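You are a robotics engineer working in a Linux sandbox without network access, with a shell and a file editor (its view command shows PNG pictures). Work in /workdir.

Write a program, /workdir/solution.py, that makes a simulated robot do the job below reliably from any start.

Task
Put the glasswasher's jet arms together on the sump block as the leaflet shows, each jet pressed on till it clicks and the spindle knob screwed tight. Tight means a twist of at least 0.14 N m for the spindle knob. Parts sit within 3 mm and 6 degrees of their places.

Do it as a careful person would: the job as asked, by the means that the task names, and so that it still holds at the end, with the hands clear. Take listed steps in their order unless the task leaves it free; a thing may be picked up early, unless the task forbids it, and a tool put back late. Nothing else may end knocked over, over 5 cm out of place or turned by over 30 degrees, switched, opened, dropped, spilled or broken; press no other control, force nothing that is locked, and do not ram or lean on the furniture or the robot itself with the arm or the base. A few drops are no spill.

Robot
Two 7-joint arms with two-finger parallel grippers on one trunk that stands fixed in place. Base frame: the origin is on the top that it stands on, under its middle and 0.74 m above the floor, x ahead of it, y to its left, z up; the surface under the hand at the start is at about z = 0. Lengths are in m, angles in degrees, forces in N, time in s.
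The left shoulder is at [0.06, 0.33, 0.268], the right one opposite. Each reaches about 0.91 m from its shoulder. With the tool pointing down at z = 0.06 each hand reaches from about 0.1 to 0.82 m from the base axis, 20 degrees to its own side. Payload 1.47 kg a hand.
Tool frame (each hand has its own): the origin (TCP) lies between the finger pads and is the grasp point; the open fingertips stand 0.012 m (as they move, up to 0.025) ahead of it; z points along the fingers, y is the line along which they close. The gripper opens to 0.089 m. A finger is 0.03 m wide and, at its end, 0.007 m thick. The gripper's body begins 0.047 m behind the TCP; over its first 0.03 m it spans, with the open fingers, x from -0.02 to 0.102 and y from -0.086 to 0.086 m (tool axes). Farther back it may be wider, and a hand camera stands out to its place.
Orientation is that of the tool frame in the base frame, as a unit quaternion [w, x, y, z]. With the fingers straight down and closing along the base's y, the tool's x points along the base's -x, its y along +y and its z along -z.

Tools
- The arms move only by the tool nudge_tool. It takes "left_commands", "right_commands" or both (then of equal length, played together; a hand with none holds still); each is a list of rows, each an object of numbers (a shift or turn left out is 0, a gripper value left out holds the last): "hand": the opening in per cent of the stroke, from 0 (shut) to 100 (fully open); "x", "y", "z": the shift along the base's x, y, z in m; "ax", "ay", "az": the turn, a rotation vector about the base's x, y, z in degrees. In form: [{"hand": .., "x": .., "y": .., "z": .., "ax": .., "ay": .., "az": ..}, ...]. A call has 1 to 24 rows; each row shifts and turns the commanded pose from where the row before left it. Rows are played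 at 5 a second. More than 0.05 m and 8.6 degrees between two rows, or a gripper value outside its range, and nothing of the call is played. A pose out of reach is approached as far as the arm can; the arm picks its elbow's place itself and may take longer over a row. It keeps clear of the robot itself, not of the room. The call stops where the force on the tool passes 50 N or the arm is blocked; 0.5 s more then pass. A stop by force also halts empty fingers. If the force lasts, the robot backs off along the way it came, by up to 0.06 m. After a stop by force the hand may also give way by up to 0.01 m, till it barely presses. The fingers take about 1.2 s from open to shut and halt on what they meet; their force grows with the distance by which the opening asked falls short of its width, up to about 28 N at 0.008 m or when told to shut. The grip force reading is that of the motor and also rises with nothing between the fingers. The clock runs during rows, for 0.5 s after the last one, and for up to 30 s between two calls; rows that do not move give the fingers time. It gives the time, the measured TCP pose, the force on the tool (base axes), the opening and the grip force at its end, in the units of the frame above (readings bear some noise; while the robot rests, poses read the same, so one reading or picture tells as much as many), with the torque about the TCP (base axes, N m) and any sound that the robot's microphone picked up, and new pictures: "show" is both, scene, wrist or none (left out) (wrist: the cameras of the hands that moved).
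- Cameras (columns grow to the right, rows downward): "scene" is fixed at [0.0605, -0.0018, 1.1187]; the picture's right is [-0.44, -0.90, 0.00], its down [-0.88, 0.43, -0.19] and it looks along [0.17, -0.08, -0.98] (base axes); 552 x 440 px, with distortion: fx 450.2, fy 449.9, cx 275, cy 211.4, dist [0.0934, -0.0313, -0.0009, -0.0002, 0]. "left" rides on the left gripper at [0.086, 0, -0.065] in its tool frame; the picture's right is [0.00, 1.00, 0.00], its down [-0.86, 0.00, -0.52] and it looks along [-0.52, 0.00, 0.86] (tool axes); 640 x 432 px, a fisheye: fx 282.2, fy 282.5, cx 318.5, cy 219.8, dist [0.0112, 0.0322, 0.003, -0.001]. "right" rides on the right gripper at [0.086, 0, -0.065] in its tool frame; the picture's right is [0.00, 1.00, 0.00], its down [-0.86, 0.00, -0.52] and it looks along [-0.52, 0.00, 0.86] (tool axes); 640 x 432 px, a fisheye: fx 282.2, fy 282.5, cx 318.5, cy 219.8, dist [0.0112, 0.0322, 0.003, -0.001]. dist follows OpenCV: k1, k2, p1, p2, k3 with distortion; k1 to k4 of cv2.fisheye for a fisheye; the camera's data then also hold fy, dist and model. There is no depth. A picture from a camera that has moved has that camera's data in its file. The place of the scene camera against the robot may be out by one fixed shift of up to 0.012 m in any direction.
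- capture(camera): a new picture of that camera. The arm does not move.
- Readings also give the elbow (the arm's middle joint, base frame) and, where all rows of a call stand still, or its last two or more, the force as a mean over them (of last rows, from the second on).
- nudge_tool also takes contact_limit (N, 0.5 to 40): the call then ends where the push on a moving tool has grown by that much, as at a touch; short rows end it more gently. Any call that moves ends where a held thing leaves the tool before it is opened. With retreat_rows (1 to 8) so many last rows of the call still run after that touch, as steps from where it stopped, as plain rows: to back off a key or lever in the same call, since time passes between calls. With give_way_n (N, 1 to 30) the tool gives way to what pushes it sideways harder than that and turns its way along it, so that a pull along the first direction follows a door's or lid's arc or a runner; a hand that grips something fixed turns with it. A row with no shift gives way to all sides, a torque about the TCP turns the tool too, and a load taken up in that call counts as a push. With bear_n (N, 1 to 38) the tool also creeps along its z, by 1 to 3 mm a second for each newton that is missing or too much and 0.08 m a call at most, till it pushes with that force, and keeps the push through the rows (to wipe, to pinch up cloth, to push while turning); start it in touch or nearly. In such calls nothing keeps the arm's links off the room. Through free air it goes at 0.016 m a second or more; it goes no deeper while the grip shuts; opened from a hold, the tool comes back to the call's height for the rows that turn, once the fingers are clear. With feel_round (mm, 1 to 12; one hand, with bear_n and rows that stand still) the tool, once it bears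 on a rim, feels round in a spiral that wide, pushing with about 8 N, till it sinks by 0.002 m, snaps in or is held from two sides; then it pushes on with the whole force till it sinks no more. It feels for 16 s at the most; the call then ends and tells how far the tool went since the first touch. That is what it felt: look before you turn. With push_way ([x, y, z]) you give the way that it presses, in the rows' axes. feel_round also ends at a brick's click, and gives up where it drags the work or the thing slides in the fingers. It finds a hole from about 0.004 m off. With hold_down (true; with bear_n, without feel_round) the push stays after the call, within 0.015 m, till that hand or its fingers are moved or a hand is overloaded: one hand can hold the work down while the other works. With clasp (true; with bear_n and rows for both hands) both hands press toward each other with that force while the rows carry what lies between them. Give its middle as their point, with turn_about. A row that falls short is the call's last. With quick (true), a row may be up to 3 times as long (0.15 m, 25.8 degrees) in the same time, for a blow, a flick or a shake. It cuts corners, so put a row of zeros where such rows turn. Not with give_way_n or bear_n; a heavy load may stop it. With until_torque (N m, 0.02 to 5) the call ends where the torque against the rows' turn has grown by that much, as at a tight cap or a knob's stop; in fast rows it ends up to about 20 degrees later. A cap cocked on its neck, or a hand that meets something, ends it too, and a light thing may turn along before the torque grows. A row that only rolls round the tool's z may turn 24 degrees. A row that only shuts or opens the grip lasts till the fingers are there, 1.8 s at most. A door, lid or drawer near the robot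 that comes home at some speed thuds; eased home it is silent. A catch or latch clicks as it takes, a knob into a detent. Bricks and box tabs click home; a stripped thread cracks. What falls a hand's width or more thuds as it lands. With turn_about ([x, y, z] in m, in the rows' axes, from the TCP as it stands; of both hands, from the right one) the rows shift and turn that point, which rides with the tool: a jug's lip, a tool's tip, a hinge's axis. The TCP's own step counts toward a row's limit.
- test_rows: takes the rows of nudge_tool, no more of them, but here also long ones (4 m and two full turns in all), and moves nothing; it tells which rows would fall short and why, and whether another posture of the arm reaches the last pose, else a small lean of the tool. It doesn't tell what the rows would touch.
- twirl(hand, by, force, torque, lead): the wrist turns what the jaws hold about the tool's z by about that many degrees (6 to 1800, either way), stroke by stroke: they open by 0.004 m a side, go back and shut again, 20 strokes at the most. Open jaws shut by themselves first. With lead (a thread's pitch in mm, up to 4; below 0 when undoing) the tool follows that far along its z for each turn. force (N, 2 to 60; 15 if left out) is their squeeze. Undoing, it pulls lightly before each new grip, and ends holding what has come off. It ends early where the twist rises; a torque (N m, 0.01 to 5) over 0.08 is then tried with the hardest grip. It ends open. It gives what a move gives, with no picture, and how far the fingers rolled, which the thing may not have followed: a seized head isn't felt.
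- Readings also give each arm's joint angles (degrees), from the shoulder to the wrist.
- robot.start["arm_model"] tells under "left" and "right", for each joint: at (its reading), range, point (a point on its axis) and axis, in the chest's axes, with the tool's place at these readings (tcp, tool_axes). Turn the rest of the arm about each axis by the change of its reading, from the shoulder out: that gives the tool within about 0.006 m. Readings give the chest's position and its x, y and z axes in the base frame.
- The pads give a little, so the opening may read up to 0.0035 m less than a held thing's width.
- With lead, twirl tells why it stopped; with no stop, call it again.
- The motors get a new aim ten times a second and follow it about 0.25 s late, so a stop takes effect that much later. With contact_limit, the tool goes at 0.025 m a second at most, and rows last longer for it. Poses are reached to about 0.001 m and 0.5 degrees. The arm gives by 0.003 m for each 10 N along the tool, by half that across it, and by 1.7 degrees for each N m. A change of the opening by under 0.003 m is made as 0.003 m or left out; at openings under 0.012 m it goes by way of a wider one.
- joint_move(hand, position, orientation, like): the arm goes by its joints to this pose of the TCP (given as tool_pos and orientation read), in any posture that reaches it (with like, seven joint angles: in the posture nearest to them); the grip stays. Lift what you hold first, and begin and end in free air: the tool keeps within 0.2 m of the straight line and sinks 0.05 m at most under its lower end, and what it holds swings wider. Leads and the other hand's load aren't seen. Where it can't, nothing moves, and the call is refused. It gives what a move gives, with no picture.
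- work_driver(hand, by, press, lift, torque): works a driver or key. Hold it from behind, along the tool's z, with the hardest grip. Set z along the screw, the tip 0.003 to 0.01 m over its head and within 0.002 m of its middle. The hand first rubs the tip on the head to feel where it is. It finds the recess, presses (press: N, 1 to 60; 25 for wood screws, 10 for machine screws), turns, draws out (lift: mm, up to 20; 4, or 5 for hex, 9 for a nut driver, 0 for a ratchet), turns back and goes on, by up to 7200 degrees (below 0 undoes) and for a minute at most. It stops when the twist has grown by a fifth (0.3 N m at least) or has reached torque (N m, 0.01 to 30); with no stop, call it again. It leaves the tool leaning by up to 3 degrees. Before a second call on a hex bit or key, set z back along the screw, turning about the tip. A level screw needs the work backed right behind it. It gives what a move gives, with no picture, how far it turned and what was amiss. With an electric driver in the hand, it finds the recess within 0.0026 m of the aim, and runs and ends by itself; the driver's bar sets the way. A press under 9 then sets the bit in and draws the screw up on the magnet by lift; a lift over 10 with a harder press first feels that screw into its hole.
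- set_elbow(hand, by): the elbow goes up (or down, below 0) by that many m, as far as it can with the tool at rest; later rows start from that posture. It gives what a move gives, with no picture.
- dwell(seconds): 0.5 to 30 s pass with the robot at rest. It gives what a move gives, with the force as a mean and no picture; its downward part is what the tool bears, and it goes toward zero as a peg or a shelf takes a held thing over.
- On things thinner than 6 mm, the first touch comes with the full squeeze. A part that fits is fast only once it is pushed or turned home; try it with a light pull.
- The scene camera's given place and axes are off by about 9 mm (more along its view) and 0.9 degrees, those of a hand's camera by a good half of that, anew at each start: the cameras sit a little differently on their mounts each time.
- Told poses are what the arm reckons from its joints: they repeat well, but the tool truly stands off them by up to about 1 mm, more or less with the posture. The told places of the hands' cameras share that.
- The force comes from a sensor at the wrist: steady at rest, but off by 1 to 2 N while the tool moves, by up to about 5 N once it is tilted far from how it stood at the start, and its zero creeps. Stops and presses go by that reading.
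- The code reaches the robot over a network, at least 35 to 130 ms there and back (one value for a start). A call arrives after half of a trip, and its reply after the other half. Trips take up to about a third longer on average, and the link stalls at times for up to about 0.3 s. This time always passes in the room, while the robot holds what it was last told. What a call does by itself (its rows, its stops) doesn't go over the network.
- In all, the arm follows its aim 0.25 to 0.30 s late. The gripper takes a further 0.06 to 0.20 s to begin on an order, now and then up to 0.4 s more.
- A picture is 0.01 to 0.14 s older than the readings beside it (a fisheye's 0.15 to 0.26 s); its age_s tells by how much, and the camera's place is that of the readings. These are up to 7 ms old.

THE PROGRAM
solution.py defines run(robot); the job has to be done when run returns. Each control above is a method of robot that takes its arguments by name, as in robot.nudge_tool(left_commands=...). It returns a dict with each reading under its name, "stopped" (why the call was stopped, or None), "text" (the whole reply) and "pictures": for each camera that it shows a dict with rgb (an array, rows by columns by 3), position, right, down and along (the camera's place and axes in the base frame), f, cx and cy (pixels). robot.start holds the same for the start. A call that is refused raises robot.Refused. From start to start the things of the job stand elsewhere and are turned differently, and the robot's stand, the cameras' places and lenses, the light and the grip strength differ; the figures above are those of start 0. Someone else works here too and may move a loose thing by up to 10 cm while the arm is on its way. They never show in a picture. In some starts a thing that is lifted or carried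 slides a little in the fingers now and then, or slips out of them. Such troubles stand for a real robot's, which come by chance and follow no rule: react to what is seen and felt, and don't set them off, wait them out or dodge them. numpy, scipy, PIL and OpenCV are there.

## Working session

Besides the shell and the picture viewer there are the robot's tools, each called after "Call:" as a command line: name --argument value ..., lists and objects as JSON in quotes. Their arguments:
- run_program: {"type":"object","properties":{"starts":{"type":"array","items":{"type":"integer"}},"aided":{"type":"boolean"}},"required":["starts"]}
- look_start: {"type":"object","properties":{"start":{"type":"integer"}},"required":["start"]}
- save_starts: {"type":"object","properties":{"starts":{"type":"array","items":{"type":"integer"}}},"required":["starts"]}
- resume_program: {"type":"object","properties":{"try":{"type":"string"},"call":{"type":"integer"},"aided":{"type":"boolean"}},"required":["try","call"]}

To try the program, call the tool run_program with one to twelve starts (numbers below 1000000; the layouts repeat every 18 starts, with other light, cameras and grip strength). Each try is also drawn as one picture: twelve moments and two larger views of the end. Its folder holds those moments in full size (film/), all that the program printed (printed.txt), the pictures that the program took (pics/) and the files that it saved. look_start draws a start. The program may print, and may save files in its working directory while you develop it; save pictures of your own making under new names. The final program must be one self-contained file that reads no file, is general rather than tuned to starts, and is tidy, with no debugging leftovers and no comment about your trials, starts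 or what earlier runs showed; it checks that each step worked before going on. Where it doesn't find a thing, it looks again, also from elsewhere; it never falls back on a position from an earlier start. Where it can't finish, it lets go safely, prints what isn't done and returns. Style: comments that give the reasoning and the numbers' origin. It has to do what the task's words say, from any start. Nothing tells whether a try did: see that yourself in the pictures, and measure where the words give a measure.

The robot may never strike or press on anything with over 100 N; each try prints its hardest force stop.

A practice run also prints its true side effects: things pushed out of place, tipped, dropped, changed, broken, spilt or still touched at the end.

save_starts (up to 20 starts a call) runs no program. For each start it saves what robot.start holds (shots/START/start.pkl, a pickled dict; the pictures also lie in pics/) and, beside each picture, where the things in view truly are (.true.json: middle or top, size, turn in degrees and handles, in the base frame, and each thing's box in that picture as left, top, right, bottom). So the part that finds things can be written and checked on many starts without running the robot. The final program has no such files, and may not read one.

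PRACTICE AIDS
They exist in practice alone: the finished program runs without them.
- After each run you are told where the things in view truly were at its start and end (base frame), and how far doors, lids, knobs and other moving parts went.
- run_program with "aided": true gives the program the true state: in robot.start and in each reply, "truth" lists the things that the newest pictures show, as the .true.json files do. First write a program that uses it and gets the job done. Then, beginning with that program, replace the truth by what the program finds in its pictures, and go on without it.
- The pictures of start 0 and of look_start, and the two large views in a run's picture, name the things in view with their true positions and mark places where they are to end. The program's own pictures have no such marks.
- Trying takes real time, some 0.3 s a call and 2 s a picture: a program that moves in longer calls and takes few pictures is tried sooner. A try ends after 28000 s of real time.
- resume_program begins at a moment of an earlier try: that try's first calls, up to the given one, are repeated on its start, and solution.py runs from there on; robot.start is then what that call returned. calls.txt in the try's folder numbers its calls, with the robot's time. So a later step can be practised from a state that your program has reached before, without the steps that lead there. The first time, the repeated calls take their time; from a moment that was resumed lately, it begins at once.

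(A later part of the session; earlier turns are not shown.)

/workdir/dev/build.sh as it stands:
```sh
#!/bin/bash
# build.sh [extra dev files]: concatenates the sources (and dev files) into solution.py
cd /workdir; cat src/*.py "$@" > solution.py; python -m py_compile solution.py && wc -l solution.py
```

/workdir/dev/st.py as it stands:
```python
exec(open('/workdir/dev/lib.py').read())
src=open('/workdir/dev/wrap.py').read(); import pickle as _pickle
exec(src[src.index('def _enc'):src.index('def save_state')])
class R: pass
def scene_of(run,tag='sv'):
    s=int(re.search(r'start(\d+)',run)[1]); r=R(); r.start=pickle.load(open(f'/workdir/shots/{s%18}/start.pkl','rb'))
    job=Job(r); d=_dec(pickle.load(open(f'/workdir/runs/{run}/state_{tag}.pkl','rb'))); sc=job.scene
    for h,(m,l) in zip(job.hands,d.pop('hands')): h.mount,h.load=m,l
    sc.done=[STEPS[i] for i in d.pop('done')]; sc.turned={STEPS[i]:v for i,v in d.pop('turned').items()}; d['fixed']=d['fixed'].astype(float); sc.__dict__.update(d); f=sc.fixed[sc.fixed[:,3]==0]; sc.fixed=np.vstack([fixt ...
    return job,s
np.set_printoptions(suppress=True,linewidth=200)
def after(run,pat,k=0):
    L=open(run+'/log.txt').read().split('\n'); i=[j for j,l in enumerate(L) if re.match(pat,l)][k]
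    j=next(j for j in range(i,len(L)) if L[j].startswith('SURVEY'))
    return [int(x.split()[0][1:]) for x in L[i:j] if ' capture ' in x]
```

```bash
cd /workdir && cp -r src src_bak8 && dev/build.sh dev/wrap.py dev/wrap2.py && cat dev/t_dry.py | head -60 && cat dev/wrap.py dev/wrap2.py && cat dev/tr.sh
```

```text
2240 solution.py
exec(open('/workdir/dev/st.py').read())
# dry run of the planner: the hands are teleported
def teleport(job,out):
    sc=job.scene
    for h in job.hands:
        def swing(j,h=h):
            h.joints=j; h.pos,h.rot=h.arm.forward(j)[:2]; h.aim=h.pos,h.rot; h.n+=1; return True
        h.n=0; h.swing=swing; h.set_opening=lambda w,h=h:setattr(h,'width',w); h.reaches=lambda *a:True
    def pick(part,w):
        h=w.hand; h.width=2*part.kind.radius; yaw=yaw_of(w.rot)
        if not part.fallen: part.rot=turn('z',yaw)
        h.load=part.seen_from(w.pos,w.rot); sc.loose.remove(part)
        h.lean=l=round(lean_of(w.rot)); out.append('%s%s%s%s'%(part.kind.name[:2],h.side[0].upper(),l or '','t' if w.opening-h.width<0.01 else '')); return True
    def set_down(h,lean,holds):
        w=job.go_over(sc.ways_to_set_down(h,lean,holds))
        if not w: raise Trouble('no place')
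        p=settled(Thing(h.load.kind,w.pos+w.rot@h.load.pos,w.rot@h.load.rot)); sc.loose.append(p); h.load=None; out.append('>(%.2f,%.2f,l%d,t%d)'%(*p.pos[:2],lean,p.tilt))
    job.pick,job.set_down=pick,set_down
def dry(run):
    job,s=scene_of(run); sc=job.scene; out=[]; t0=time.time(); teleport(job,out)
    for st in STEPS:
        try:
            job.clear_ahead(st)
            h=job.fetch(st); w=job.go_over(sc.ways_to_seat(st,h,h.load))
            if not w: raise Trouble('noseat')
            if st.arm:
                a=round(abs(wrap(yaw_of(w.rot)-sc.seat(st).yaw,180)))
                if a: out[-1]+='@%d'%a
            top=h.pos[2]
            if top<0.28: out[-1]+='^%.2f'%top
        except Trouble as e: out.append('!!%d:%s'%(STEPS.index(st),e))
        for h in job.hands: h.load=None
        sc.done.append(st)
        if st.arm:
            w=next(sc.ways_to_tamp(st),None); l=round(lean_of(sc.tilt(st).T@w.rot)) if w else 99
            if l: out[-1]+='[T%d]'%l
    print(s%18,' '.join(out),'| swings',[h.n for h in job.hands],'t=%.0f'%(time.time()-t0),flush=True)
if sys.argv[0].endswith('t_dry.py'):
    for run in sys.argv[1:]: dry(run.split('/')[-1])


# ---- development wrapper: logs calls, keeps pictures with their poses
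import sys as _sys, pickle as _pickle, time as _time, traceback as _tb
class _Proxy:
    def __init__(s, robot):
        s._r = robot; s.start = robot.start; s.Refused = robot.Refused; s.n = 0; s.last = robot.start; s.shots = 0; s.truth = None
    def __getattr__(s, name):
        f = getattr(s._r, name)
        def call(**kw):
            s.n += 1
            h = kw.get('hand') or kw.get('camera') or ('left' if 'left_commands' in kw else 'right')
            short = {k: v for k, v in kw.items() if not k.endswith('commands') and k not in ('hand', 'orientation', 'camera', 'like')}
            if 'position' in short: short['position'] = np.round(short['position'], 3).tolist()
            rows = kw.get(h + '_commands')
            if rows is not None:
                tot = {k: round(sum(r.get(k, 0) for r in rows) * (1000 if len(k) == 1 else 1), 1) for k in ('x', 'y', 'z', 'ax', 'ay', 'az')}
                short['rows'] = '%d %s' % (len(rows), ' '.join('%s%+g' % kv for kv in tot.items() if kv[1])) + ''.join(' hand=%.0f' % r['hand'] for r in rows if 'hand' in r)
            try: r = f(**kw)
            except s.Refused as e:
                print('  #%d %s %s %s REFUSED %s' % (s.n, name, h, short, e)); raise
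            if name == 'capture':
                d = {k: v for k, v in s.last.items() if k not in ('pictures', 'arm_model')}; d['pictures'] = r['pictures']; d['truth'] = s.truth = r.get('truth')
                _pickle.dump(d, open('snap_%03d_%s.pkl' % (s.n, h), 'wb')); print('  #%d capture %s' % (s.n, h))
            elif name == 'test_rows':
                if 'fall short' in r['text']: print('  #%d test_rows %s %s: %s' % (s.n, h, short, r['text'][:300]))
            else:
                s.last = r
                extra = {k: v for k, v in r.items() if not k.startswith(('left_', 'right_', 'chest', 'left joints', 'right joints', 'stopped', 'head')) and k not in ('text', 'pictures', 'time_s', 'stopped', 'truth', 'taken')}
                print('  #%d %s %s %s -> %s F%s T%s w%.1f g%.0f t%.0f %s %s' % (s.n, name.split('_')[0], h[0], short, np.round(np.array(r[h + '_tool_pos']) * 1000, 1).tolist(), r[h + '_contact_force'], np.round(r[h + '_torque'], 2).tolist(), r[h + '_width'] * 1000, r[h + '_grasp_force'], r['time_s'], (r['stopped'] or '').split('; the commanded')[0].replace('the force on the tool changed by as much as was asked', 'TOUCH').replace('stopped in row', 'row').replace(' (left hand)', '').replace(' (right hand)', ''), extra or ''))
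                if VERBOSE and (name in ('twirl',) or 'feel_round' in kw or 'bear_n' in kw): print('     TEXT', [l for l in r['text'].split('\n') if not l.startswith(('head', 'left_', 'right_', 'chest', 'time_s', 'left joints', 'right joints'))])
            _sys.stdout.flush()
            return r
        return call
VERBOSE = False
_inner = run
def run(robot):
    np.set_printoptions(suppress=True, linewidth=200)
    out = _sys.stdout; _sys.stdout = open('log.txt', 'w'); t0 = _time.process_time()
    try: _inner(_Proxy(robot))
    except SystemError: pass
    except Exception:
        _tb.print_exc(file=_sys.stdout); print('CRASH', _tb.format_exc()[-250:], file=out)
    print('cpu %.0f' % (_time.process_time() - t0)); _sys.stdout.flush(); _sys.stdout = out


def _enc(t):
    if isinstance(t, Thing): return ('THING', getattr(t.kind, 'name', t.kind), t.pos, t.rot)
    if isinstance(t, (Round, JetArm)): return ('KIND', t.name)
    if isinstance(t, (list, tuple)): return type(t)(_enc(x) for x in t)
    if isinstance(t, dict): return {k: _enc(v) for k, v in t.items()}
    return t
def _dec(t):
    K = {k.name: k for k in ROUND_KINDS + (WASH_ARM, RINSE_ARM)}
    if isinstance(t, tuple) and len(t) == 4 and isinstance(t[0], str) and t[0] == 'THING': return Thing(K.get(t[1], t[1]), t[2], t[3])
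    if isinstance(t, tuple) and len(t) == 3 and isinstance(t[0], str): return Thing(K.get(t[0], t[0]), t[1], t[2])
    if isinstance(t, tuple) and len(t) == 2 and isinstance(t[0], str) and t[0] == 'KIND': return K[t[1]]
    if isinstance(t, (list, tuple)): return type(t)(_dec(x) for x in t)
    if isinstance(t, dict): return {k: _dec(v) for k, v in t.items()}
    return t
def save_state(job, tag):
    d = dict(job.__dict__); d.pop('robot', None); d['hands'] = [(h.mount, h.load) for h in job.hands]
    _pickle.dump(_enc(d), open('state_%s.pkl' % tag, 'wb')); print('STATE', tag, 'after call', job.hands[0].robot.n)
def load_state(job, blob):
    d = _dec(_pickle.loads(blob))
    for h, (m, l) in zip(job.hands, d.pop('hands')):
        h.mount, h.load = m, l; print('mount', h.side, np.round(m * ([1e3] * 3 + [57.3] * 3), 2))
    job.__dict__.update(d)


# ---- development hooks: log every fit, keep the state after each step
_fit_thing = fit_thing
def fit_thing(views, thing, spread, search=(), axes=np.eye(3), edges=edges_of):
    new, worth = _fit_thing(views, thing, spread, search, axes, edges)
    who = _sys._getframe(1).f_code.co_name
    if who not in ('<listcomp>', 'find_block', 'find_jet_arm'):
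        extra = ''
        if who == 'check_load' and search: who = 'rival'
        if 0:
            fr, w2 = _fit_thing(views, thing, (0.003, 0.0004, 0.003, 0, 4, spread[5]), (), axes, edges)
            v = views[0]; l = fr.seen_from(v.tool_pos, v.tool_rot)
            extra = 'free %s tilt %.1f w%.2f' % ((l.pos * 1e3).round(1), Rotation.from_matrix(thing.rot.T @ fr.rot).as_rotvec(degrees=True)[1], w2)
        print('FIT %s %s d%s r%s at %s yaw %.1f worth %.2f %s' % (who, getattr(thing.kind, 'name', thing.kind), (((new.pos - thing.pos) @ axes) * 1e3).round(1), Rotation.from_matrix(thing.rot.T @ new.rot).as_rotvec(degrees=True).round(1), (new.pos * 1e3).round(1), new.yaw, worth, extra))
    return new, worth
_calibrate = calibrate
def calibrate(views):
    m = _calibrate(views); print('CAL', np.round(m * ([1e3] * 3 + [57.3] * 3), 2)); return m
def _save(job, tag):
    sc = job.scene; ix = lambda s: STEPS.index(s)
    d = {k: v for k, v in sc.__dict__.items() if k not in ('hands', 'done', 'turned', 'fixed', 'parked', 'barred', 'clicked')}
    d['fixed'] = sc.fixed.astype(np.float32); d['done'] = [ix(s) for s in sc.done]; d['turned'] = {ix(s): v for s, v in sc.turned.items()}; d['hands'] = [(h.mount, h.load) for h in job.hands]
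    _pickle.dump(_enc(d), open('state_%s.pkl' % tag, 'wb')); print('STATE', tag, 'after call', job.hands[0].robot.n, 'time', job.hands[0].robot.last['time_s'])
    for h in job.hands:
        if tag == 'sv': print('mount', h.side, np.round(h.mount * ([1e3] * 3 + [57.3] * 3), 3))
def _load(job, blob):
    d = _dec(_pickle.loads(blob)); sc = job.scene
    for h, (m, l) in zip(job.hands, d.pop('hands')):
        h.mount, h.load = m, l; print('mount', h.side, np.round(m * ([1e3] * 3 + [57.3] * 3), 3))
    sc.done = [STEPS[i] for i in d.pop('done')]; sc.turned = {STEPS[i]: v for i, v in d.pop('turned').items()}; d['fixed'] = d['fixed'].astype(float)
    sc.__dict__.update(d); f = sc.fixed[sc.fixed[:, 3] == 0]; sc.fixed = np.vstack([fixtures(job.hands, (f[:, 0].max(), f[:, 1].min(), f[:, 1].max())), surface(sc.leaflet)]); sc.parked = {h: parking(h, sc.fixed) for h in job.hands}; sc.clicked = [s for s in sc.done if s.arm]
def _hook(name, after=None, before=None):
    f = getattr(Job, name)
    def g(self, *a, **k):
        if before: before(self, *a)
        r = f(self, *a, **k)
        if after: after(self, *a)
        return r
    g.__name__ = name; setattr(Job, name, g)
def _surveyed(job):
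    sc = job.scene
    print('SURVEY', '; '.join('%s %s%s' % (getattr(t.kind, 'name', t.kind), (t.pos[:2] * 1e3).round().astype(int), '' if isinstance(t.kind, Round) and t.rot[2, 2] > .9 else ' %.0f' % t.yaw) for t in [sc.block, sc.leaflet] + sc.loose), 'MISSING', [k.name for k in sc.missing()])
    if not hasattr(job, '_sv'): job._sv = 1; _save(job, 'sv')
    if globals().get('STOP_AT') == 'sv': raise SystemError('stop')
def _stepped(job, step):
    _save(job, str(STEPS.index(step)))
    if globals().get('STOP_AT') == STEPS.index(step): raise SystemError('stop')
_hook('survey', _surveyed)
_hook('fit', _stepped, lambda job, step: print('STEP', STEPS.index(step), step.kind.name, step.x))
_hook('square', None, lambda job, step: print('STEP square', step.kind.name))
_hook('set_down', lambda job, hand, *a: print('LEFT AT', job.scene.loose[-1].pos.round(3), round(job.scene.loose[-1].tilt)), lambda job, hand, lean, *a: print('SETDOWN', hand.load.kind.name, lean))
_hook('tamp', None, lambda job, step: print('TAMP'))
_hook('pick', None, lambda job, part, way: print('PICK', part.kind.name, way.hand.side, part.pos.round(3), 'tilt %.0f yaw %.0f lean %.0f' % (part.tilt, yaw_of(way.rot), lean_of(way.rot))))
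_init = Job.__init__
def _init2(self, robot):
    if 'BLOB' in globals(): robot.start.setdefault('arm_model', ARM_MODEL)
    _init(self, robot)
    if 'BLOB' in globals(): _load(self, BLOB); self._sv = 1
Job.__init__ = _init2
VERBOSE = True
#!/bin/bash
# tr.sh PREFIX : troubles of each run, with the step they came in
cd /workdir/runs; for r in $1*; do echo "== $r $(tail -1 $r/log.txt)"; awk '/^STEP/{s=$2} /^  #/{n=$1} /^Trouble/{sub(/^Trouble: /,""); printf "  [%s %s] %s\n", s, n, $0} /^(Not done|Traceback)/{print "  " substr($0,1,70)}' $r/log.txt; done
```

```bash
cd /workdir && (timeout 560 python dev/t_dry.py runs/013* runs/014* 2>&1 | cut -c1-260)
```

```text
0 ovL fiR slR reR15 >(0.12,0.15,l15,t0) waL blR blR blR blL blR blR spR spL8 >(0.15,0.00,l8,t0) riL reRt reRt slL spR | swings [24, 44] t=14
1 ovR fiR slR spLt >(0.36,0.48,l0,t0) waL blR blR blR blLt blR8 blR28 >(0.15,0.12,l28,t0) blR spL reR >(0.18,0.03,l0,t0) reL8t >(0.27,0.06,l8,t0) riL reR reR slR spR15 | swings [26, 44] t=13
2 ovR fiR15 slR blL >(0.51,0.42,l0,t0) waL blR blR blR blL blR8 blL spR riL reR8 reR15 slR8 spR | swings [20, 37] t=12
3 ovR fiR8 slR waL blR blR blR blLt blR8 blL8 spR riL reR reR slR spR | swings [19, 38] t=11
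4 ovR fiR slR spL15t >(0.54,0.24,l15,t0) spR15 >(0.54,-0.45,l15,t0) waL blR blR blR blL blR blL8 spR riR-8t reR reR8 slR spL | swings [20, 39] t=13
5 ovR fiL8^0.22 slR waL blR blR blR blL blR blL spR riL reR reL8t slRt spR15t | swings [29, 39] t=10
6 ovR fiR slR reL28 >(0.33,0.03,l28,t0) waL blR blR blR blR blR blL spR8 riL reR reR slR spR | swings [16, 35] t=11
7 ovL8t fiR slL waL blR blR blR blL blR blR spR reR >(0.15,0.15,l0,t0) riL reR reR slL8 spR | swings [24, 40] t=14
8 ovR fiR slR blL >(0.15,0.00,l0,t0) blL22 >(0.54,0.45,l22,t0) reR >(0.15,0.15,l0,t0) waL blR blR blR blL blR8 blLt spR28t >(0.15,0.03,l28,t0) spR riL reR reR slR spR | swings [27, 48] t=14
9 ovR fiR8 slRt waL blR blR blR blL blR blL spR riL reR8t reR15 slL8 spR | swings [22, 35] t=12
10 ovR fiR15 slL blR15 >(0.54,-0.45,l15,t0) waL blL@50 blL blL8@30[T8] blL blR8@30[T8] blR spR reL8 >(0.27,0.09,l8,t0) riR-15t reR reR slR22 >(0.54,-0.45,l22,t0) slR spR15 | swings [25, 42] t=13
11 ovR fiR slR blL8 >(0.15,0.03,l8,t0) waL blR blR blL^0.25 blR8 blL8t blR22 >(0.42,-0.48,l22,t0) blR spR28 >(0.39,-0.51,l28,t0) spR riL reR reR slL spR | swings [26, 45] t=12
12 ovR8 fiR slR spL22 >(0.54,0.30,l22,t0) waL blR blR blR blL blR blL spR reL >(0.15,0.00,l0,t0) riL reR reL-8@30 slR spL | swings [35, 41] t=14
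13 ovR fiR slR spR22 >(0.15,0.12,l22,t0) blL28 >(0.42,0.39,l28,t0) reL >(0.42,-0.03,l0,t0) waL^0.25 blR blR blR blR blR blL spR riR reR reR22[T28] slR spR | swings [15, 41] t=16
14 ovR fiR slR waL blR blR blR blL blR8 blL8 spR8 riL28 >(0.15,0.00,l28,t0) riR reR reR slR spR | swings [19, 40] t=15
15 ovR fiL8^0.25 slR blL >(0.54,0.36,l0,t0) spL22 >(0.54,0.45,l22,t0) reR15t >(0.21,-0.60,l15,t0) waL blR blL blR blL blR blL8t spL reR >(0.48,-0.48,l0,t0) riR reR reR slR spR | swings [38, 46] t=17
16 ovL fiL8^0.22 slR waL blR blR blR blR blR blL spR8t riR15 reR reR15 slL spR | swings [19, 33] t=13
17 ovR fiR15t slR spR22 >(0.18,-0.03,l22,t0) waL blR blR blR blR blR8 blR8 spR riR-15t reR reR8[T8] slL spR | swings [9, 40] t=11
```

Call:
run_program --starts '[115,116,117,118,119,120,121,122,123]' --aided true

```text
start 115: the program ran to its end; ended at 1072 s after 780 calls; force stops 0; side effects: none; picture: runs/036_start115/film.png
truly, at the start (base frame, m): filter middle [0.352, -0.478, 0.025], turned -101.0 degrees; overflow pipe middle [0.18, -0.236, 0.026], turned -118.0 degrees; slip ring middle [0.495, 0.308, 0.005], turned 54.0 degrees; slip ring middle [0.122, -0.137, 0.005], turned -172.0 degrees; wash arm middle [0.409, 0.28, 0.014], turned -82.0 degrees; spacer middle [0.379, -0.353, 0.011], turned 44.0 degrees; rinse arm middle [0.314, 0.28, 0.011], turned -83.0 degrees; blue jet middle [0.11, 0.125, 0.009], turned 131.0 degrees; blue jet middle [0.172, 0.121, 0.009], turned 129.0 degrees; blue jet middle [0.214, -0.023, 0.009], turned 75.0 degrees; blue jet middle [0.089, -0.046, 0.009], turned -125.0 degrees; blue jet middle [0.265, -0.014, 0.009], turned 66.0 degrees; blue jet middle [0.38, 0.072, 0.009], turned 155.0 degrees;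 red jet middle [0.188, -0.088, 0.009], turned 41.0 degrees; red jet middle [0.422, -0.209, 0.009], turned -31.0 degrees; spindle knob middle [0.444, -0.281, 0.008], turned 3.0 degrees
truly, at the end (base frame, m): filter middle [0.325, -0.236, 0.033], turned -22.0 degrees; overflow pipe middle [0.326, -0.099, 0.034], turned -98.0 degrees; slip ring middle [0.325, -0.168, 0.136], turned 137.0 degrees; wash arm middle [0.325, -0.168, 0.089], turned -91.0 degrees; spacer middle [0.325, -0.167, 0.106], turned 75.0 degrees; rinse arm middle [0.325, -0.168, 0.128], turned -1.0 degrees; blue jet middle [0.324, -0.288, 0.104], turned -80.0 degrees; blue jet middle [0.324, -0.252, 0.104], turned 140.0 degrees; blue jet middle [0.325, -0.12, 0.104], turned 103.0 degrees; blue jet middle [0.326, -0.048, 0.104], turned -16.0 degrees; blue jet middle [0.325, -0.216, 0.104], turned -23.0 degrees; blue jet middle [0.326, -0.084, 0.104], turned 105.0 degrees; red jet middle [0.225, -0.166, 0.14], turned -28.0 degrees; red jet middle [0.425, -0.169, 0.14], turned -64.0 degrees; spindle knob middle [0.325, -0.167, 0.149], turned 49.0 degrees

start 116: the program ran to its end; ended at 1269 s after 930 calls; force stops 0; side effects: none; picture: runs/036_start116/film.png
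truly, at the start (base frame, m): filter middle [0.39, -0.383, 0.025], turned 60.0 degrees; overflow pipe middle [0.304, -0.361, 0.026], turned -154.0 degrees; slip ring middle [0.259, 0.234, 0.005], turned 123.0 degrees; slip ring middle [0.355, 0.115, 0.005], turned 8.0 degrees; wash arm middle [0.559, 0.322, 0.014], turned 28.0 degrees; spacer middle [0.117, -0.407, 0.011], turned 76.0 degrees; rinse arm middle [0.352, 0.289, 0.011], turned -90.0 degrees; blue jet middle [0.182, -0.321, 0.009], turned -144.0 degrees; blue jet middle [0.183, -0.133, 0.009], turned 40.0 degrees; blue jet middle [0.041, -0.079, 0.009], turned -115.0 degrees; blue jet middle [0.427, -0.118, 0.009], turned -81.0 degrees; blue jet middle [0.284, 0.345, 0.009], turned 106.0 degrees; blue jet middle [0.344, -0.007, 0.009], turned -152.0 degrees; red jet middle [0.289, -0.413, 0.009], turned 94.0 degrees; red jet middle [0.318, -0.317, 0.009], turned 24.0 degrees; spindle knob middle [0.286, -0.488, 0.008], turned 26.0 degrees
truly, at the end (base frame, m): filter middle [0.324, -0.236, 0.033], turned 130.0 degrees; overflow pipe middle [0.325, -0.099, 0.034], turned 156.0 degrees; slip ring middle [0.324, -0.168, 0.136], turned 68.0 degrees; wash arm middle [0.325, -0.168, 0.089], turned -90.0 degrees; spacer middle [0.325, -0.168, 0.106], turned -175.0 degrees; rinse arm middle [0.324, -0.168, 0.128], turned 0.0 degrees; blue jet middle [0.325, -0.084, 0.104], turned 45.0 degrees; blue jet middle [0.325, -0.252, 0.104], turned 70.0 degrees; blue jet middle [0.325, -0.048, 0.104], turned -5.0 degrees; blue jet middle [0.325, -0.216, 0.104], turned -40.0 degrees; blue jet middle [0.325, -0.288, 0.104], turned -159.0 degrees; blue jet middle [0.325, -0.12, 0.104], turned -156.0 degrees;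 red jet middle [0.424, -0.168, 0.14], turned 126.0 degrees; red jet middle [0.224, -0.167, 0.14], turned -167.0 degrees; spindle knob middle [0.325, -0.167, 0.149], turned 94.0 degrees

start 117: the program ran to its end; ended at 1053 s after 769 calls; force stops 0; side effects: none; picture: runs/036_start117/film.png
truly, at the start (base frame, m): filter middle [0.115, -0.121, 0.025], turned -20.0 degrees; overflow pipe middle [0.45, -0.294, 0.026], turned -34.0 degrees; slip ring middle [0.236, 0.33, 0.005], turned 90.0 degrees; slip ring middle [0.579, 0.12, 0.005], turned 122.0 degrees; wash arm middle [0.405, 0.267, 0.014], turned -90.0 degrees; spacer middle [0.349, -0.463, 0.011], turned 75.0 degrees; rinse arm middle [0.328, 0.246, 0.011], turned -79.0 degrees; blue jet middle [0.46, -0.129, 0.009], turned 2.0 degrees; blue jet middle [0.471, -0.18, 0.009], turned 110.0 degrees; blue jet middle [0.229, 0.091, 0.009], turned -160.0 degrees; blue jet middle [0.461, 0.326, 0.009], turned 19.0 degrees; blue jet middle [0.296, 0.01, 0.009], turned 63.0 degrees; blue jet middle [0.202, -0.145, 0.009], turned -146.0 degrees; red jet middle [0.187, -0.425, 0.009], turned 179.0 degrees; red jet middle [0.279, -0.333, 0.009], turned 157.0 degrees; spindle knob middle [0.285, -0.409, 0.008], turned -100.0 degrees
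truly, at the end (base frame, m): filter middle [0.325, -0.236, 0.033], turned -121.0 degrees; overflow pipe middle [0.324, -0.1, 0.034], turned -94.0 degrees; slip ring middle [0.324, -0.168, 0.136], turned 10.0 degrees; wash arm middle [0.324, -0.168, 0.089], turned -90.0 degrees; spacer middle [0.324, -0.168, 0.106], turned 134.0 degrees; rinse arm middle [0.324, -0.168, 0.128], turned -1.0 degrees; blue jet middle [0.324, -0.216, 0.104], turned 63.0 degrees; blue jet middle [0.325, -0.252, 0.104], turned 161.0 degrees; blue jet middle [0.325, -0.288, 0.104], turned -141.0 degrees; blue jet middle [0.324, -0.084, 0.104], turned -67.0 degrees; blue jet middle [0.324, -0.12, 0.104], turned 63.0 degrees; blue jet middle [0.324, -0.048, 0.104], turned -166.0 degrees; red jet middle [0.224, -0.167, 0.14], turned -144.0 degrees; red jet middle [0.424, -0.169, 0.14], turned -116.0 degrees; spindle knob middle [0.324, -0.168, 0.149], turned -45.0 degrees

start 118: the program ran to its end; ended at 1142 s after 801 calls; force stops 0; side effects: none; picture: runs/036_start118/film.png
truly, at the start (base frame, m): filter middle [0.246, -0.439, 0.025], turned -92.0 degrees; overflow pipe middle [0.387, -0.375, 0.026], turned -2.0 degrees; slip ring middle [0.132, 0.019, 0.005], turned -93.0 degrees; slip ring middle [0.11, 0.222, 0.005], turned 21.0 degrees; wash arm middle [0.414, 0.336, 0.014], turned -86.0 degrees; spacer middle [0.18, -0.561, 0.011], turned -82.0 degrees; rinse arm middle [0.226, 0.294, 0.011], turned -92.0 degrees; blue jet middle [0.32, 0.031, 0.009], turned 112.0 degrees; blue jet middle [0.346, 0.155, 0.009], turned -26.0 degrees; blue jet middle [0.327, -0.242, 0.009], turned -24.0 degrees; blue jet middle [0.22, 0.021, 0.009], turned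 86.0 degrees; blue jet middle [0.061, -0.167, 0.009], turned 66.0 degrees; blue jet middle [0.352, -0.062, 0.009], turned 5.0 degrees; red jet middle [0.115, -0.125, 0.009], turned -140.0 degrees; red jet middle [0.233, -0.516, 0.009], turned 107.0 degrees; spindle knob middle [0.169, -0.444, 0.008], turned 127.0 degrees
truly, at the end (base frame, m): filter middle [0.225, -0.235, 0.033], turned -102.0 degrees; overflow pipe middle [0.226, -0.1, 0.034], turned -51.0 degrees; slip ring middle [0.225, -0.168, 0.136], turned 40.0 degrees; wash arm middle [0.225, -0.168, 0.089], turned -90.0 degrees; spacer middle [0.225, -0.168, 0.106], turned 16.0 degrees; rinse arm middle [0.225, -0.168, 0.128], turned -180.0 degrees; blue jet middle [0.225, -0.216, 0.104], turned 152.0 degrees; blue jet middle [0.225, -0.084, 0.104], turned -89.0 degrees; blue jet middle [0.225, -0.048, 0.104], turned 36.0 degrees; blue jet middle [0.226, -0.288, 0.104], turned 86.0 degrees; blue jet middle [0.226, -0.252, 0.104], turned 139.0 degrees; blue jet middle [0.225, -0.12, 0.104], turned -35.0 degrees; red jet middle [0.325, -0.167, 0.14], turned 57.0 degrees; red jet middle [0.125, -0.168, 0.14], turned 157.0 degrees; spindle knob middle [0.225, -0.168, 0.149], turned -143.0 degrees

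start 119: the program ran to its end; ended at 968 s after 722 calls; force stops 0; side effects: none; picture: runs/036_start119/film.png
truly, at the start (base frame, m): filter middle [0.33, -0.358, 0.025], turned -146.0 degrees; overflow pipe middle [0.204, -0.067, 0.026], turned 55.0 degrees; slip ring middle [0.279, 0.08, 0.005], turned 136.0 degrees; slip ring middle [0.46, 0.351, 0.005], turned -114.0 degrees; wash arm middle [0.394, 0.273, 0.014], turned -89.0 degrees; spacer middle [0.154, -0.388, 0.011], turned 96.0 degrees; rinse arm middle [0.335, 0.257, 0.011], turned -90.0 degrees; blue jet middle [0.383, 0.007, 0.009], turned 0.0 degrees; blue jet middle [0.523, 0.147, 0.009], turned -172.0 degrees; blue jet middle [0.237, -0.317, 0.009], turned -1.0 degrees; blue jet middle [0.169, 0.302, 0.009], turned -99.0 degrees; blue jet middle [0.167, -0.223, 0.009], turned 48.0 degrees; blue jet middle [0.182, 0.218, 0.009], turned 64.0 degrees; red jet middle [0.275, -0.569, 0.009], turned -152.0 degrees; red jet middle [0.346, -0.429, 0.009], turned 0.0 degrees; spindle knob middle [0.291, -0.479, 0.008], turned 47.0 degrees
truly, at the end (base frame, m): filter middle [0.325, -0.235, 0.033], turned -77.0 degrees; overflow pipe middle [0.326, -0.1, 0.034], turned -66.0 degrees; slip ring middle [0.325, -0.168, 0.136], turned -123.0 degrees; wash arm middle [0.325, -0.168, 0.089], turned -91.0 degrees; spacer middle [0.325, -0.167, 0.106], turned 34.0 degrees; rinse arm middle [0.325, -0.168, 0.128], turned 0.0 degrees; blue jet middle [0.324, -0.216, 0.104], turned 23.0 degrees; blue jet middle [0.325, -0.12, 0.104], turned 118.0 degrees; blue jet middle [0.324, -0.252, 0.104], turned -70.0 degrees; blue jet middle [0.326, -0.048, 0.104], turned 68.0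 degrees; blue jet middle [0.324, -0.288, 0.104], turned -83.0 degrees; blue jet middle [0.326, -0.084, 0.104], turned 173.0 degrees; red jet middle [0.425, -0.168, 0.14], turned -102.0 degrees; red jet middle [0.225, -0.168, 0.14], turned 20.0 degrees; spindle knob middle [0.325, -0.167, 0.149], turned 111.0 degrees

start 120: the program ran to its end; ended at 984 s after 734 calls; force stops 0; side effects: none; picture: runs/036_start120/film.png
truly, at the start (base frame, m): filter middle [0.378, -0.339, 0.025], turned -173.0 degrees; overflow pipe middle [0.23, -0.439, 0.026], turned -180.0 degrees; slip ring middle [0.163, 0.138, 0.005], turned 97.0 degrees; slip ring middle [0.244, 0.124, 0.005], turned -125.0 degrees; wash arm middle [0.397, 0.236, 0.014], turned -87.0 degrees; spacer middle [0.433, -0.45, 0.011], turned -131.0 degrees; rinse arm middle [0.32, 0.302, 0.011], turned -84.0 degrees; blue jet middle [0.205, -0.112, 0.009], turned -106.0 degrees; blue jet middle [0.149, -0.026, 0.009], turned 178.0 degrees; blue jet middle [0.408, -0.014, 0.009], turned 162.0 degrees; blue jet middle [0.209, 0.027, 0.009], turned 19.0 degrees; blue jet middle [0.459, 0.384, 0.009], turned 113.0 degrees; blue jet middle [0.437, -0.205, 0.009], turned 0.0 degrees; red jet middle [0.157, -0.135, 0.009], turned -60.0 degrees; red jet middle [0.236, -0.172, 0.009], turned -47.0 degrees; spindle knob middle [0.156, -0.277, 0.008], turned 70.0 degrees
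truly, at the end (base frame, m): filter middle [0.325, -0.236, 0.033], turned -113.0 degrees; overflow pipe middle [0.325, -0.099, 0.034], turned -99.0 degrees; slip ring middle [0.325, -0.168, 0.136], turned 35.0 degrees; wash arm middle [0.325, -0.168, 0.089], turned -89.0 degrees; spacer middle [0.325, -0.168, 0.106], turned -81.0 degrees; rinse arm middle [0.325, -0.168, 0.128], turned 0.0 degrees; blue jet middle [0.323, -0.048, 0.104], turned -122.0 degrees; blue jet middle [0.327, -0.288, 0.104], turned -162.0 degrees; blue jet middle [0.326, -0.216, 0.104], turned -146.0 degrees; blue jet middle [0.325, -0.12, 0.104], turned 39.0 degrees; blue jet middle [0.324, -0.084, 0.104], turned 15.0 degrees; blue jet middle [0.327, -0.252, 0.104], turned 120.0 degrees; red jet middle [0.225, -0.168, 0.14], turned -168.0 degrees; red jet middle [0.425, -0.168, 0.14], turned -4.0 degrees; spindle knob middle [0.325, -0.168, 0.149], turned 46.0 degrees

start 121: the program ran to its end; ended at 1015 s after 785 calls; force stops 0; side effects: none; picture: runs/036_start121/film.png
truly, at the start (base frame, m): filter middle [0.376, -0.566, 0.025], turned -16.0 degrees; overflow pipe middle [0.381, -0.645, 0.026], turned -24.0 degrees; slip ring middle [0.179, -0.122, 0.005], turned -157.0 degrees; slip ring middle [0.245, -0.091, 0.005], turned 36.0 degrees; wash arm middle [0.473, 0.183, 0.014], turned 73.0 degrees; spacer middle [0.307, -0.623, 0.011], turned -100.0 degrees; rinse arm middle [0.243, 0.081, 0.011], turned 82.0 degrees; blue jet middle [0.304, -0.038, 0.009], turned 171.0 degrees; blue jet middle [0.346, -0.134, 0.009], turned 53.0 degrees; blue jet middle [0.397, -0.327, 0.009], turned -149.0 degrees; blue jet middle [0.154, -0.296, 0.009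], turned 111.0 degrees; blue jet middle [0.368, 0.137, 0.009], turned 161.0 degrees; blue jet middle [0.326, 0.042, 0.009], turned 134.0 degrees; red jet middle [0.247, -0.166, 0.009], turned 141.0 degrees; red jet middle [0.2, -0.479, 0.009], turned -100.0 degrees; spindle knob middle [0.103, -0.455, 0.008], turned -95.0 degrees
truly, at the end (base frame, m): filter middle [0.275, -0.385, 0.033], turned 85.0 degrees; overflow pipe middle [0.276, -0.25, 0.034], turned -44.0 degrees; slip ring middle [0.275, -0.318, 0.136], turned 141.0 degrees; wash arm middle [0.275, -0.318, 0.089], turned 91.0 degrees; spacer middle [0.275, -0.317, 0.106], turned -48.0 degrees; rinse arm middle [0.275, -0.318, 0.128], turned 0.0 degrees; blue jet middle [0.273, -0.234, 0.104], turned -150.0 degrees; blue jet middle [0.277, -0.402, 0.104], turned -66.0 degrees; blue jet middle [0.276, -0.366, 0.104], turned 124.0 degrees; blue jet middle [0.278, -0.438, 0.104], turned -6.0 degrees; blue jet middle [0.272, -0.198, 0.104], turned 101.0 degrees; blue jet middle [0.274, -0.27, 0.104], turned 171.0 degrees; red jet middle [0.375, -0.318, 0.14], turned 22.0 degrees; red jet middle [0.175, -0.318, 0.14], turned -11.0 degrees; spindle knob middle [0.275, -0.317, 0.149], turned -72.0 degrees; sump block middle [0.275, -0.317, 0.078], turned -90.0 degrees

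start 122: the program ran to its end; ended at 933 s after 674 calls; force stops 0; side effects: none; picture: runs/036_start122/film.png
truly, at the start (base frame, m): filter middle [0.364, -0.46, 0.025], turned -147.0 degrees; overflow pipe middle [0.421, -0.168, 0.026], turned 153.0 degrees; slip ring middle [0.296, 0.141, 0.005], turned 54.0 degrees; slip ring middle [0.294, -0.022, 0.005], turned -89.0 degrees; wash arm middle [0.476, 0.311, 0.014], turned 114.0 degrees; spacer middle [0.252, -0.35, 0.011], turned -120.0 degrees; rinse arm middle [0.205, 0.278, 0.011], turned -85.0 degrees; blue jet middle [0.122, -0.146, 0.009], turned -5.0 degrees; blue jet middle [0.409, 0.001, 0.009], turned 179.0 degrees; blue jet middle [0.427, -0.262, 0.009], turned 17.0 degrees; blue jet middle [0.412, 0.148, 0.009], turned 78.0 degrees; blue jet middle [0.212, -0.255, 0.009], turned 72.0 degrees; blue jet middle [0.442, 0.069, 0.009], turned 67.0 degrees; red jet middle [0.287, -0.544, 0.009], turned -62.0 degrees; red jet middle [0.231, -0.063, 0.009], turned 99.0 degrees; spindle knob middle [0.39, -0.323, 0.008], turned 33.0 degrees
truly, at the end (base frame, m): filter middle [0.325, -0.235, 0.033], turned -67.0 degrees; overflow pipe middle [0.325, -0.1, 0.034], turned 73.0 degrees; slip ring middle [0.324, -0.167, 0.136], turned 4.0 degrees; wash arm middle [0.325, -0.168, 0.089], turned 90.0 degrees; spacer middle [0.324, -0.168, 0.106], turned -118.0 degrees; rinse arm middle [0.325, -0.168, 0.128], turned 0.0 degrees; blue jet middle [0.324, -0.288, 0.104], turned 14.0 degrees; blue jet middle [0.324, -0.216, 0.104], turned -129.0 degrees; blue jet middle [0.325, -0.12, 0.104], turned 96.0 degrees; blue jet middle [0.325, -0.084, 0.104], turned 18.0 degrees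; blue jet middle [0.325, -0.048, 0.104], turned -80.0 degrees; blue jet middle [0.324, -0.252, 0.104], turned 108.0 degrees; red jet middle [0.425, -0.168, 0.14], turned -26.0 degrees; red jet middle [0.225, -0.168, 0.14], turned -52.0 degrees; spindle knob middle [0.325, -0.167, 0.149], turned 123.0 degrees

start 123: the program ran to its end; ended at 1057 s after 818 calls; force stops 0; side effects: none; picture: runs/036_start123/film.png
truly, at the start (base frame, m): filter middle [0.131, -0.135, 0.025], turned -115.0 degrees; overflow pipe middle [0.323, -0.37, 0.026], turned -48.0 degrees; slip ring middle [0.306, 0.042, 0.005], turned 174.0 degrees; slip ring middle [0.292, 0.121, 0.005], turned 78.0 degrees; wash arm middle [0.441, 0.308, 0.014], turned -71.0 degrees; spacer middle [0.171, -0.288, 0.011], turned 92.0 degrees; rinse arm middle [0.148, 0.085, 0.011], turned -76.0 degrees; blue jet middle [0.253, 0.192, 0.009], turned -42.0 degrees; blue jet middle [0.247, 0.015, 0.009], turned -69.0 degrees; blue jet middle [0.309, -0.023, 0.009], turned 144.0 degrees; blue jet middle [0.359, 0.058, 0.009], turned 96.0 degrees; blue jet middle [0.411, 0.092, 0.009], turned -23.0 degrees; blue jet middle [0.158, -0.207, 0.009], turned 20.0 degrees; red jet middle [0.373, -0.203, 0.009], turned -102.0 degrees; red jet middle [0.215, -0.344, 0.009], turned 63.0 degrees; spindle knob middle [0.293, -0.532, 0.008], turned -102.0 degrees
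truly, at the end (base frame, m): filter middle [0.274, -0.236, 0.033], turned 155.0 degrees; overflow pipe middle [0.274, -0.1, 0.034], turned -98.0 degrees; slip ring middle [0.274, -0.168, 0.136], turned 29.0 degrees; wash arm middle [0.275, -0.168, 0.089], turned -90.0 degrees; spacer middle [0.275, -0.168, 0.106], turned -4.0 degrees; rinse arm middle [0.274, -0.168, 0.128], turned -179.0 degrees; blue jet middle [0.276, -0.288, 0.104], turned -21.0 degrees; blue jet middle [0.275, -0.252, 0.104], turned -87.0 degrees; blue jet middle [0.274, -0.084, 0.104], turned 138.0 degrees; blue jet middle [0.275, -0.216, 0.104], turned 137.0 degrees; blue jet middle [0.274, -0.12, 0.104], turned -52.0 degrees; blue jet middle [0.274, -0.048, 0.104], turned -114.0 degrees; red jet middle [0.174, -0.17, 0.14], turned -116.0 degrees; red jet middle [0.374, -0.166, 0.14], turned 64.0 degrees; spindle knob middle [0.274, -0.168, 0.149], turned -22.0 degrees
```

```bash
cd /workdir && dev/tr.sh 036 && awk '/^STEP square/{p=1} p' runs/036_start121/log.txt | grep -v '^  #.*capture' | cut -c1-190 | head -70
```

```text
== 036_start115 cpu 46
  [1 #76] the filter is not where it was.
== 036_start116 cpu 59
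  [2 #100] the fingers did not close on the slip ring as they should.
  [3 #224] the right hand was held up on its way.
  [3 #225] the red jet is no longer between the fingers.
== 036_start117 cpu 44
  [1 #89] the filter does not go in.
== 036_start118 cpu 43
  [4 #176] the blue jet cannot be brought to its seat.
== 036_start119 cpu 37
== 036_start120 cpu 38
== 036_start121 cpu 55
  [3 #177] the wash arm is no longer between the fingers.
  [11 #508] the rinse arm is no longer between the fingers.
== 036_start122 cpu 38
== 036_start123 cpu 40
STEP square wash arm
  #751 joint r {'position': [0.273, -0.214, 0.29]} -> [272.7, -213.6, 290.0] F[0.2, 0.2, 0.3] T[-0.02, 0.03, -0.01] w0.0 g22 t985  
  #752 nudge r {'rows': '1  hand=56'} -> [272.6, -213.6, 290.4] F[0.3, 0.3, 0.4] T[-0.04, 0.04, -0.01] w49.3 g0 t987  
  #754 nudge r {'rows': '1 '} -> [272.6, -213.6, 290.4] F[0.4, 0.2, 0.2] T[-0.02, 0.06, -0.01] w49.3 g0 t988  
FIT measure_block block d[-0.4  1.4  0. ] r[0.  0.  0.1] at [ 274.4 -316.1    0. ] yaw -89.0 worth 0.73 
FIT measure_block block d[-0.4  1.4  0. ] r[0.  0.  0.1] at [ 274.4 -316.1    0. ] yaw -89.0 worth 0.73 
FIT measure_arm wash arm d[-1.2 -0.4  0. ] r[0.  0.  0.6] at [ 274.3 -316.3   75. ] yaw -88.8 worth 0.86 
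STEP square rinse arm
  #756 joint r {'position': [0.358, -0.316, 0.29]} -> [358.0, -316.4, 290.0] F[-0.1, 0.5, 0.2] T[-0.06, -0.02, 0.0] w49.3 g0 t990  
  #757 nudge r {'rows': '1  hand=49'} -> [357.5, -316.2, 290.0] F[-0.1, 0.3, 0.2] T[-0.03, -0.02, -0.01] w43.2 g0 t991  
  #759 nudge r {'rows': '1 '} -> [357.5, -316.2, 289.9] F[0.0, 0.4, 0.1] T[-0.04, 0.0, -0.01] w43.2 g0 t992  
FIT measure_block block d[1.2 0.4 0. ] r[ 0.  0. -1.] at [ 275.9 -317.1    0. ] yaw -90.0 worth 0.86 
FIT measure_block block d[1.2 0.4 0. ] r[ 0.  0. -1.] at [ 275.9 -317.1    0. ] yaw -90.0 worth 0.86 
FIT measure_arm rinse arm d[1.3 0.1 0. ] r[0.  0.  0.1] at [ 276.  -317.4  117. ] yaw 2.8 worth 0.70 
  #761 nudge r {'rows': '3 x+0.1 z-106.1'} -> [357.9, -316.1, 183.6] F[-0.1, 0.2, 0.2] T[-0.01, -0.02, -0.01] w43.2 g0 t993  
  #762 nudge r {'rows': '1 '} -> [357.7, -316.2, 183.6] F[0.0, 0.3, 0.1] T[-0.04, -0.01, -0.01] w43.2 g0 t994  
FIT measure_arm rinse arm d[ 0.2 -0.4  0. ] r[ 0.   0.  -0.5] at [ 275.  -317.9  117. ] yaw 2.3 worth 0.70 
  #764 nudge r {'rows': '1 y-2.5 z-5'} -> [357.3, -318.5, 178.8] F[0.0, 0.2, 0.2] T[-0.01, 0.0, -0.01] w43.2 g0 t995  
  #765 nudge r {'contact_limit': 4, 'rows': '1 z-35'} -> [357.3, -318.5, 143.7] F[-0.1, 0.0, 0.0] T[0.01, -0.01, 0.0] w43.2 g0 t997  
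  #766 nudge r {'rows': '1  hand=0'} -> [357.3, -318.3, 143.8] F[0.0, 0.6, 0.2] T[-0.01, -0.02, -0.04] w20.8 g28 t998  
  #767 nudge r {'rows': '1  hand=49'} -> [357.3, -318.3, 143.7] F[-0.2, 0.1, -0.1] T[0.01, -0.03, -0.01] w42.9 g0 t999  
  #768 nudge r {'rows': '4 x-0.1 z+146.1'} -> [357.2, -318.5, 290.0] F[0.1, 0.5, -0.2] T[-0.07, 0.01, -0.01] w42.9 g0 t1000  
  #769 nudge r {'rows': '1  hand=48'} -> [357.4, -318.5, 289.9] F[0.0, 0.5, 0.0] T[-0.07, 0.0, -0.01] w42.9 g0 t1001  
  #771 nudge r {'rows': '1 '} -> [357.4, -318.5, 289.8] F[0.0, 0.4, 0.0] T[-0.05, 0.0, -0.01] w42.9 g0 t1002  
FIT measure_block block d[1.1 0.7 0. ] r[ 0.   0.  -1.1] at [ 275.8 -316.8    0. ] yaw -90.1 worth 0.97 
FIT measure_block block d[1.1 0.7 0. ] r[ 0.   0.  -1.1] at [ 275.8 -316.8    0. ] yaw -90.1 worth 0.97 
FIT measure_arm rinse arm d[0.6 0.6 0. ] r[ 0.   0.  -0.5] at [ 275.4 -316.9  117. ] yaw -1.0 worth 0.74 
  #773 nudge r {'rows': '3 x+0.2 y+2.5 z-106.1'} -> [358.1, -315.8, 183.7] F[0.3, 0.1, 0.4] T[0.0, 0.03, -0.01] w42.9 g0 t1004  
  #774 nudge r {'rows': '1 '} -> [357.8, -316.1, 183.2] F[-0.1, 0.1, 0.1] T[-0.02, -0.03, -0.01] w42.9 g0 t1004  
FIT measure_arm rinse arm d[-0.9 -0.2  0. ] r[0.  0.  0.1] at [ 273.8 -317.7  117. ] yaw -0.9 worth 0.70 
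  #776 nudge r {'rows': '1 y-1.7 z-5'} -> [357.7, -317.7, 178.5] F[-0.1, 0.0, 0.1] T[0.0, -0.02, -0.01] w42.9 g0 t1005  
  #777 nudge r {'contact_limit': 4, 'rows': '1 z-35'} -> [357.6, -317.5, 143.4] F[-0.2, 0.1, 0.1] T[0.0, -0.03, 0.0] w42.9 g0 t1007  
  #778 nudge r {'rows': '1  hand=0'} -> [357.6, -317.5, 143.5] F[-0.2, 0.4, -0.1] T[-0.01, -0.02, -0.02] w20.8 g28 t1008  
  #779 nudge r {'rows': '1  hand=48'} -> [357.6, -317.5, 143.4] F[-0.1, 0.2, 0.0] T[-0.02, -0.01, 0.0] w42.9 g0 t1010  
  #780 nudge r {'rows': '4 x-0.1 z+146.1'} -> [357.7, -317.9, 289.2] F[0.0, 0.2, -0.5] T[-0.03, 0.01, -0.01] w42.9 g0 t1011  
  #781 nudge r {'rows': '1  hand=46'} -> [357.9, -317.8, 289.4] F[0.0, 0.3, -0.1] T[-0.03, 0.0, -0.01] w42.9 g0 t1012  
  #783 nudge r {'rows': '1 '} -> [357.9, -317.8, 289.4] F[0.1, 0.3, -0.1] T[-0.04, 0.01, -0.01] w42.9 g0 t1013  
FIT measure_block block d[1.2 0.3 0. ] r[ 0.   0.  -0.7] at [ 275.9 -317.1    0. ] yaw -89.8 worth 0.83 
FIT measure_block block d[1.2 0.3 0. ] r[ 0.   0.  -0.7] at [ 275.9 -317.1    0. ] yaw -89.8 worth 0.83 
FIT measure_arm rinse arm d[ 1.1 -0.1  0. ] r[0.  0.  0.3] at [ 275.8 -317.6  117. ] yaw 0.2 worth 0.72 
  #785 joint r {'position': [0.174, -0.575, 0.33]} -> [174.0, -574.5, 330.2] F[0.1, 0.1, 0.1] T[0.0, 0.01, -0.01] w42.9 g0 t1015  
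The jet arms are put together.
cpu 55
```

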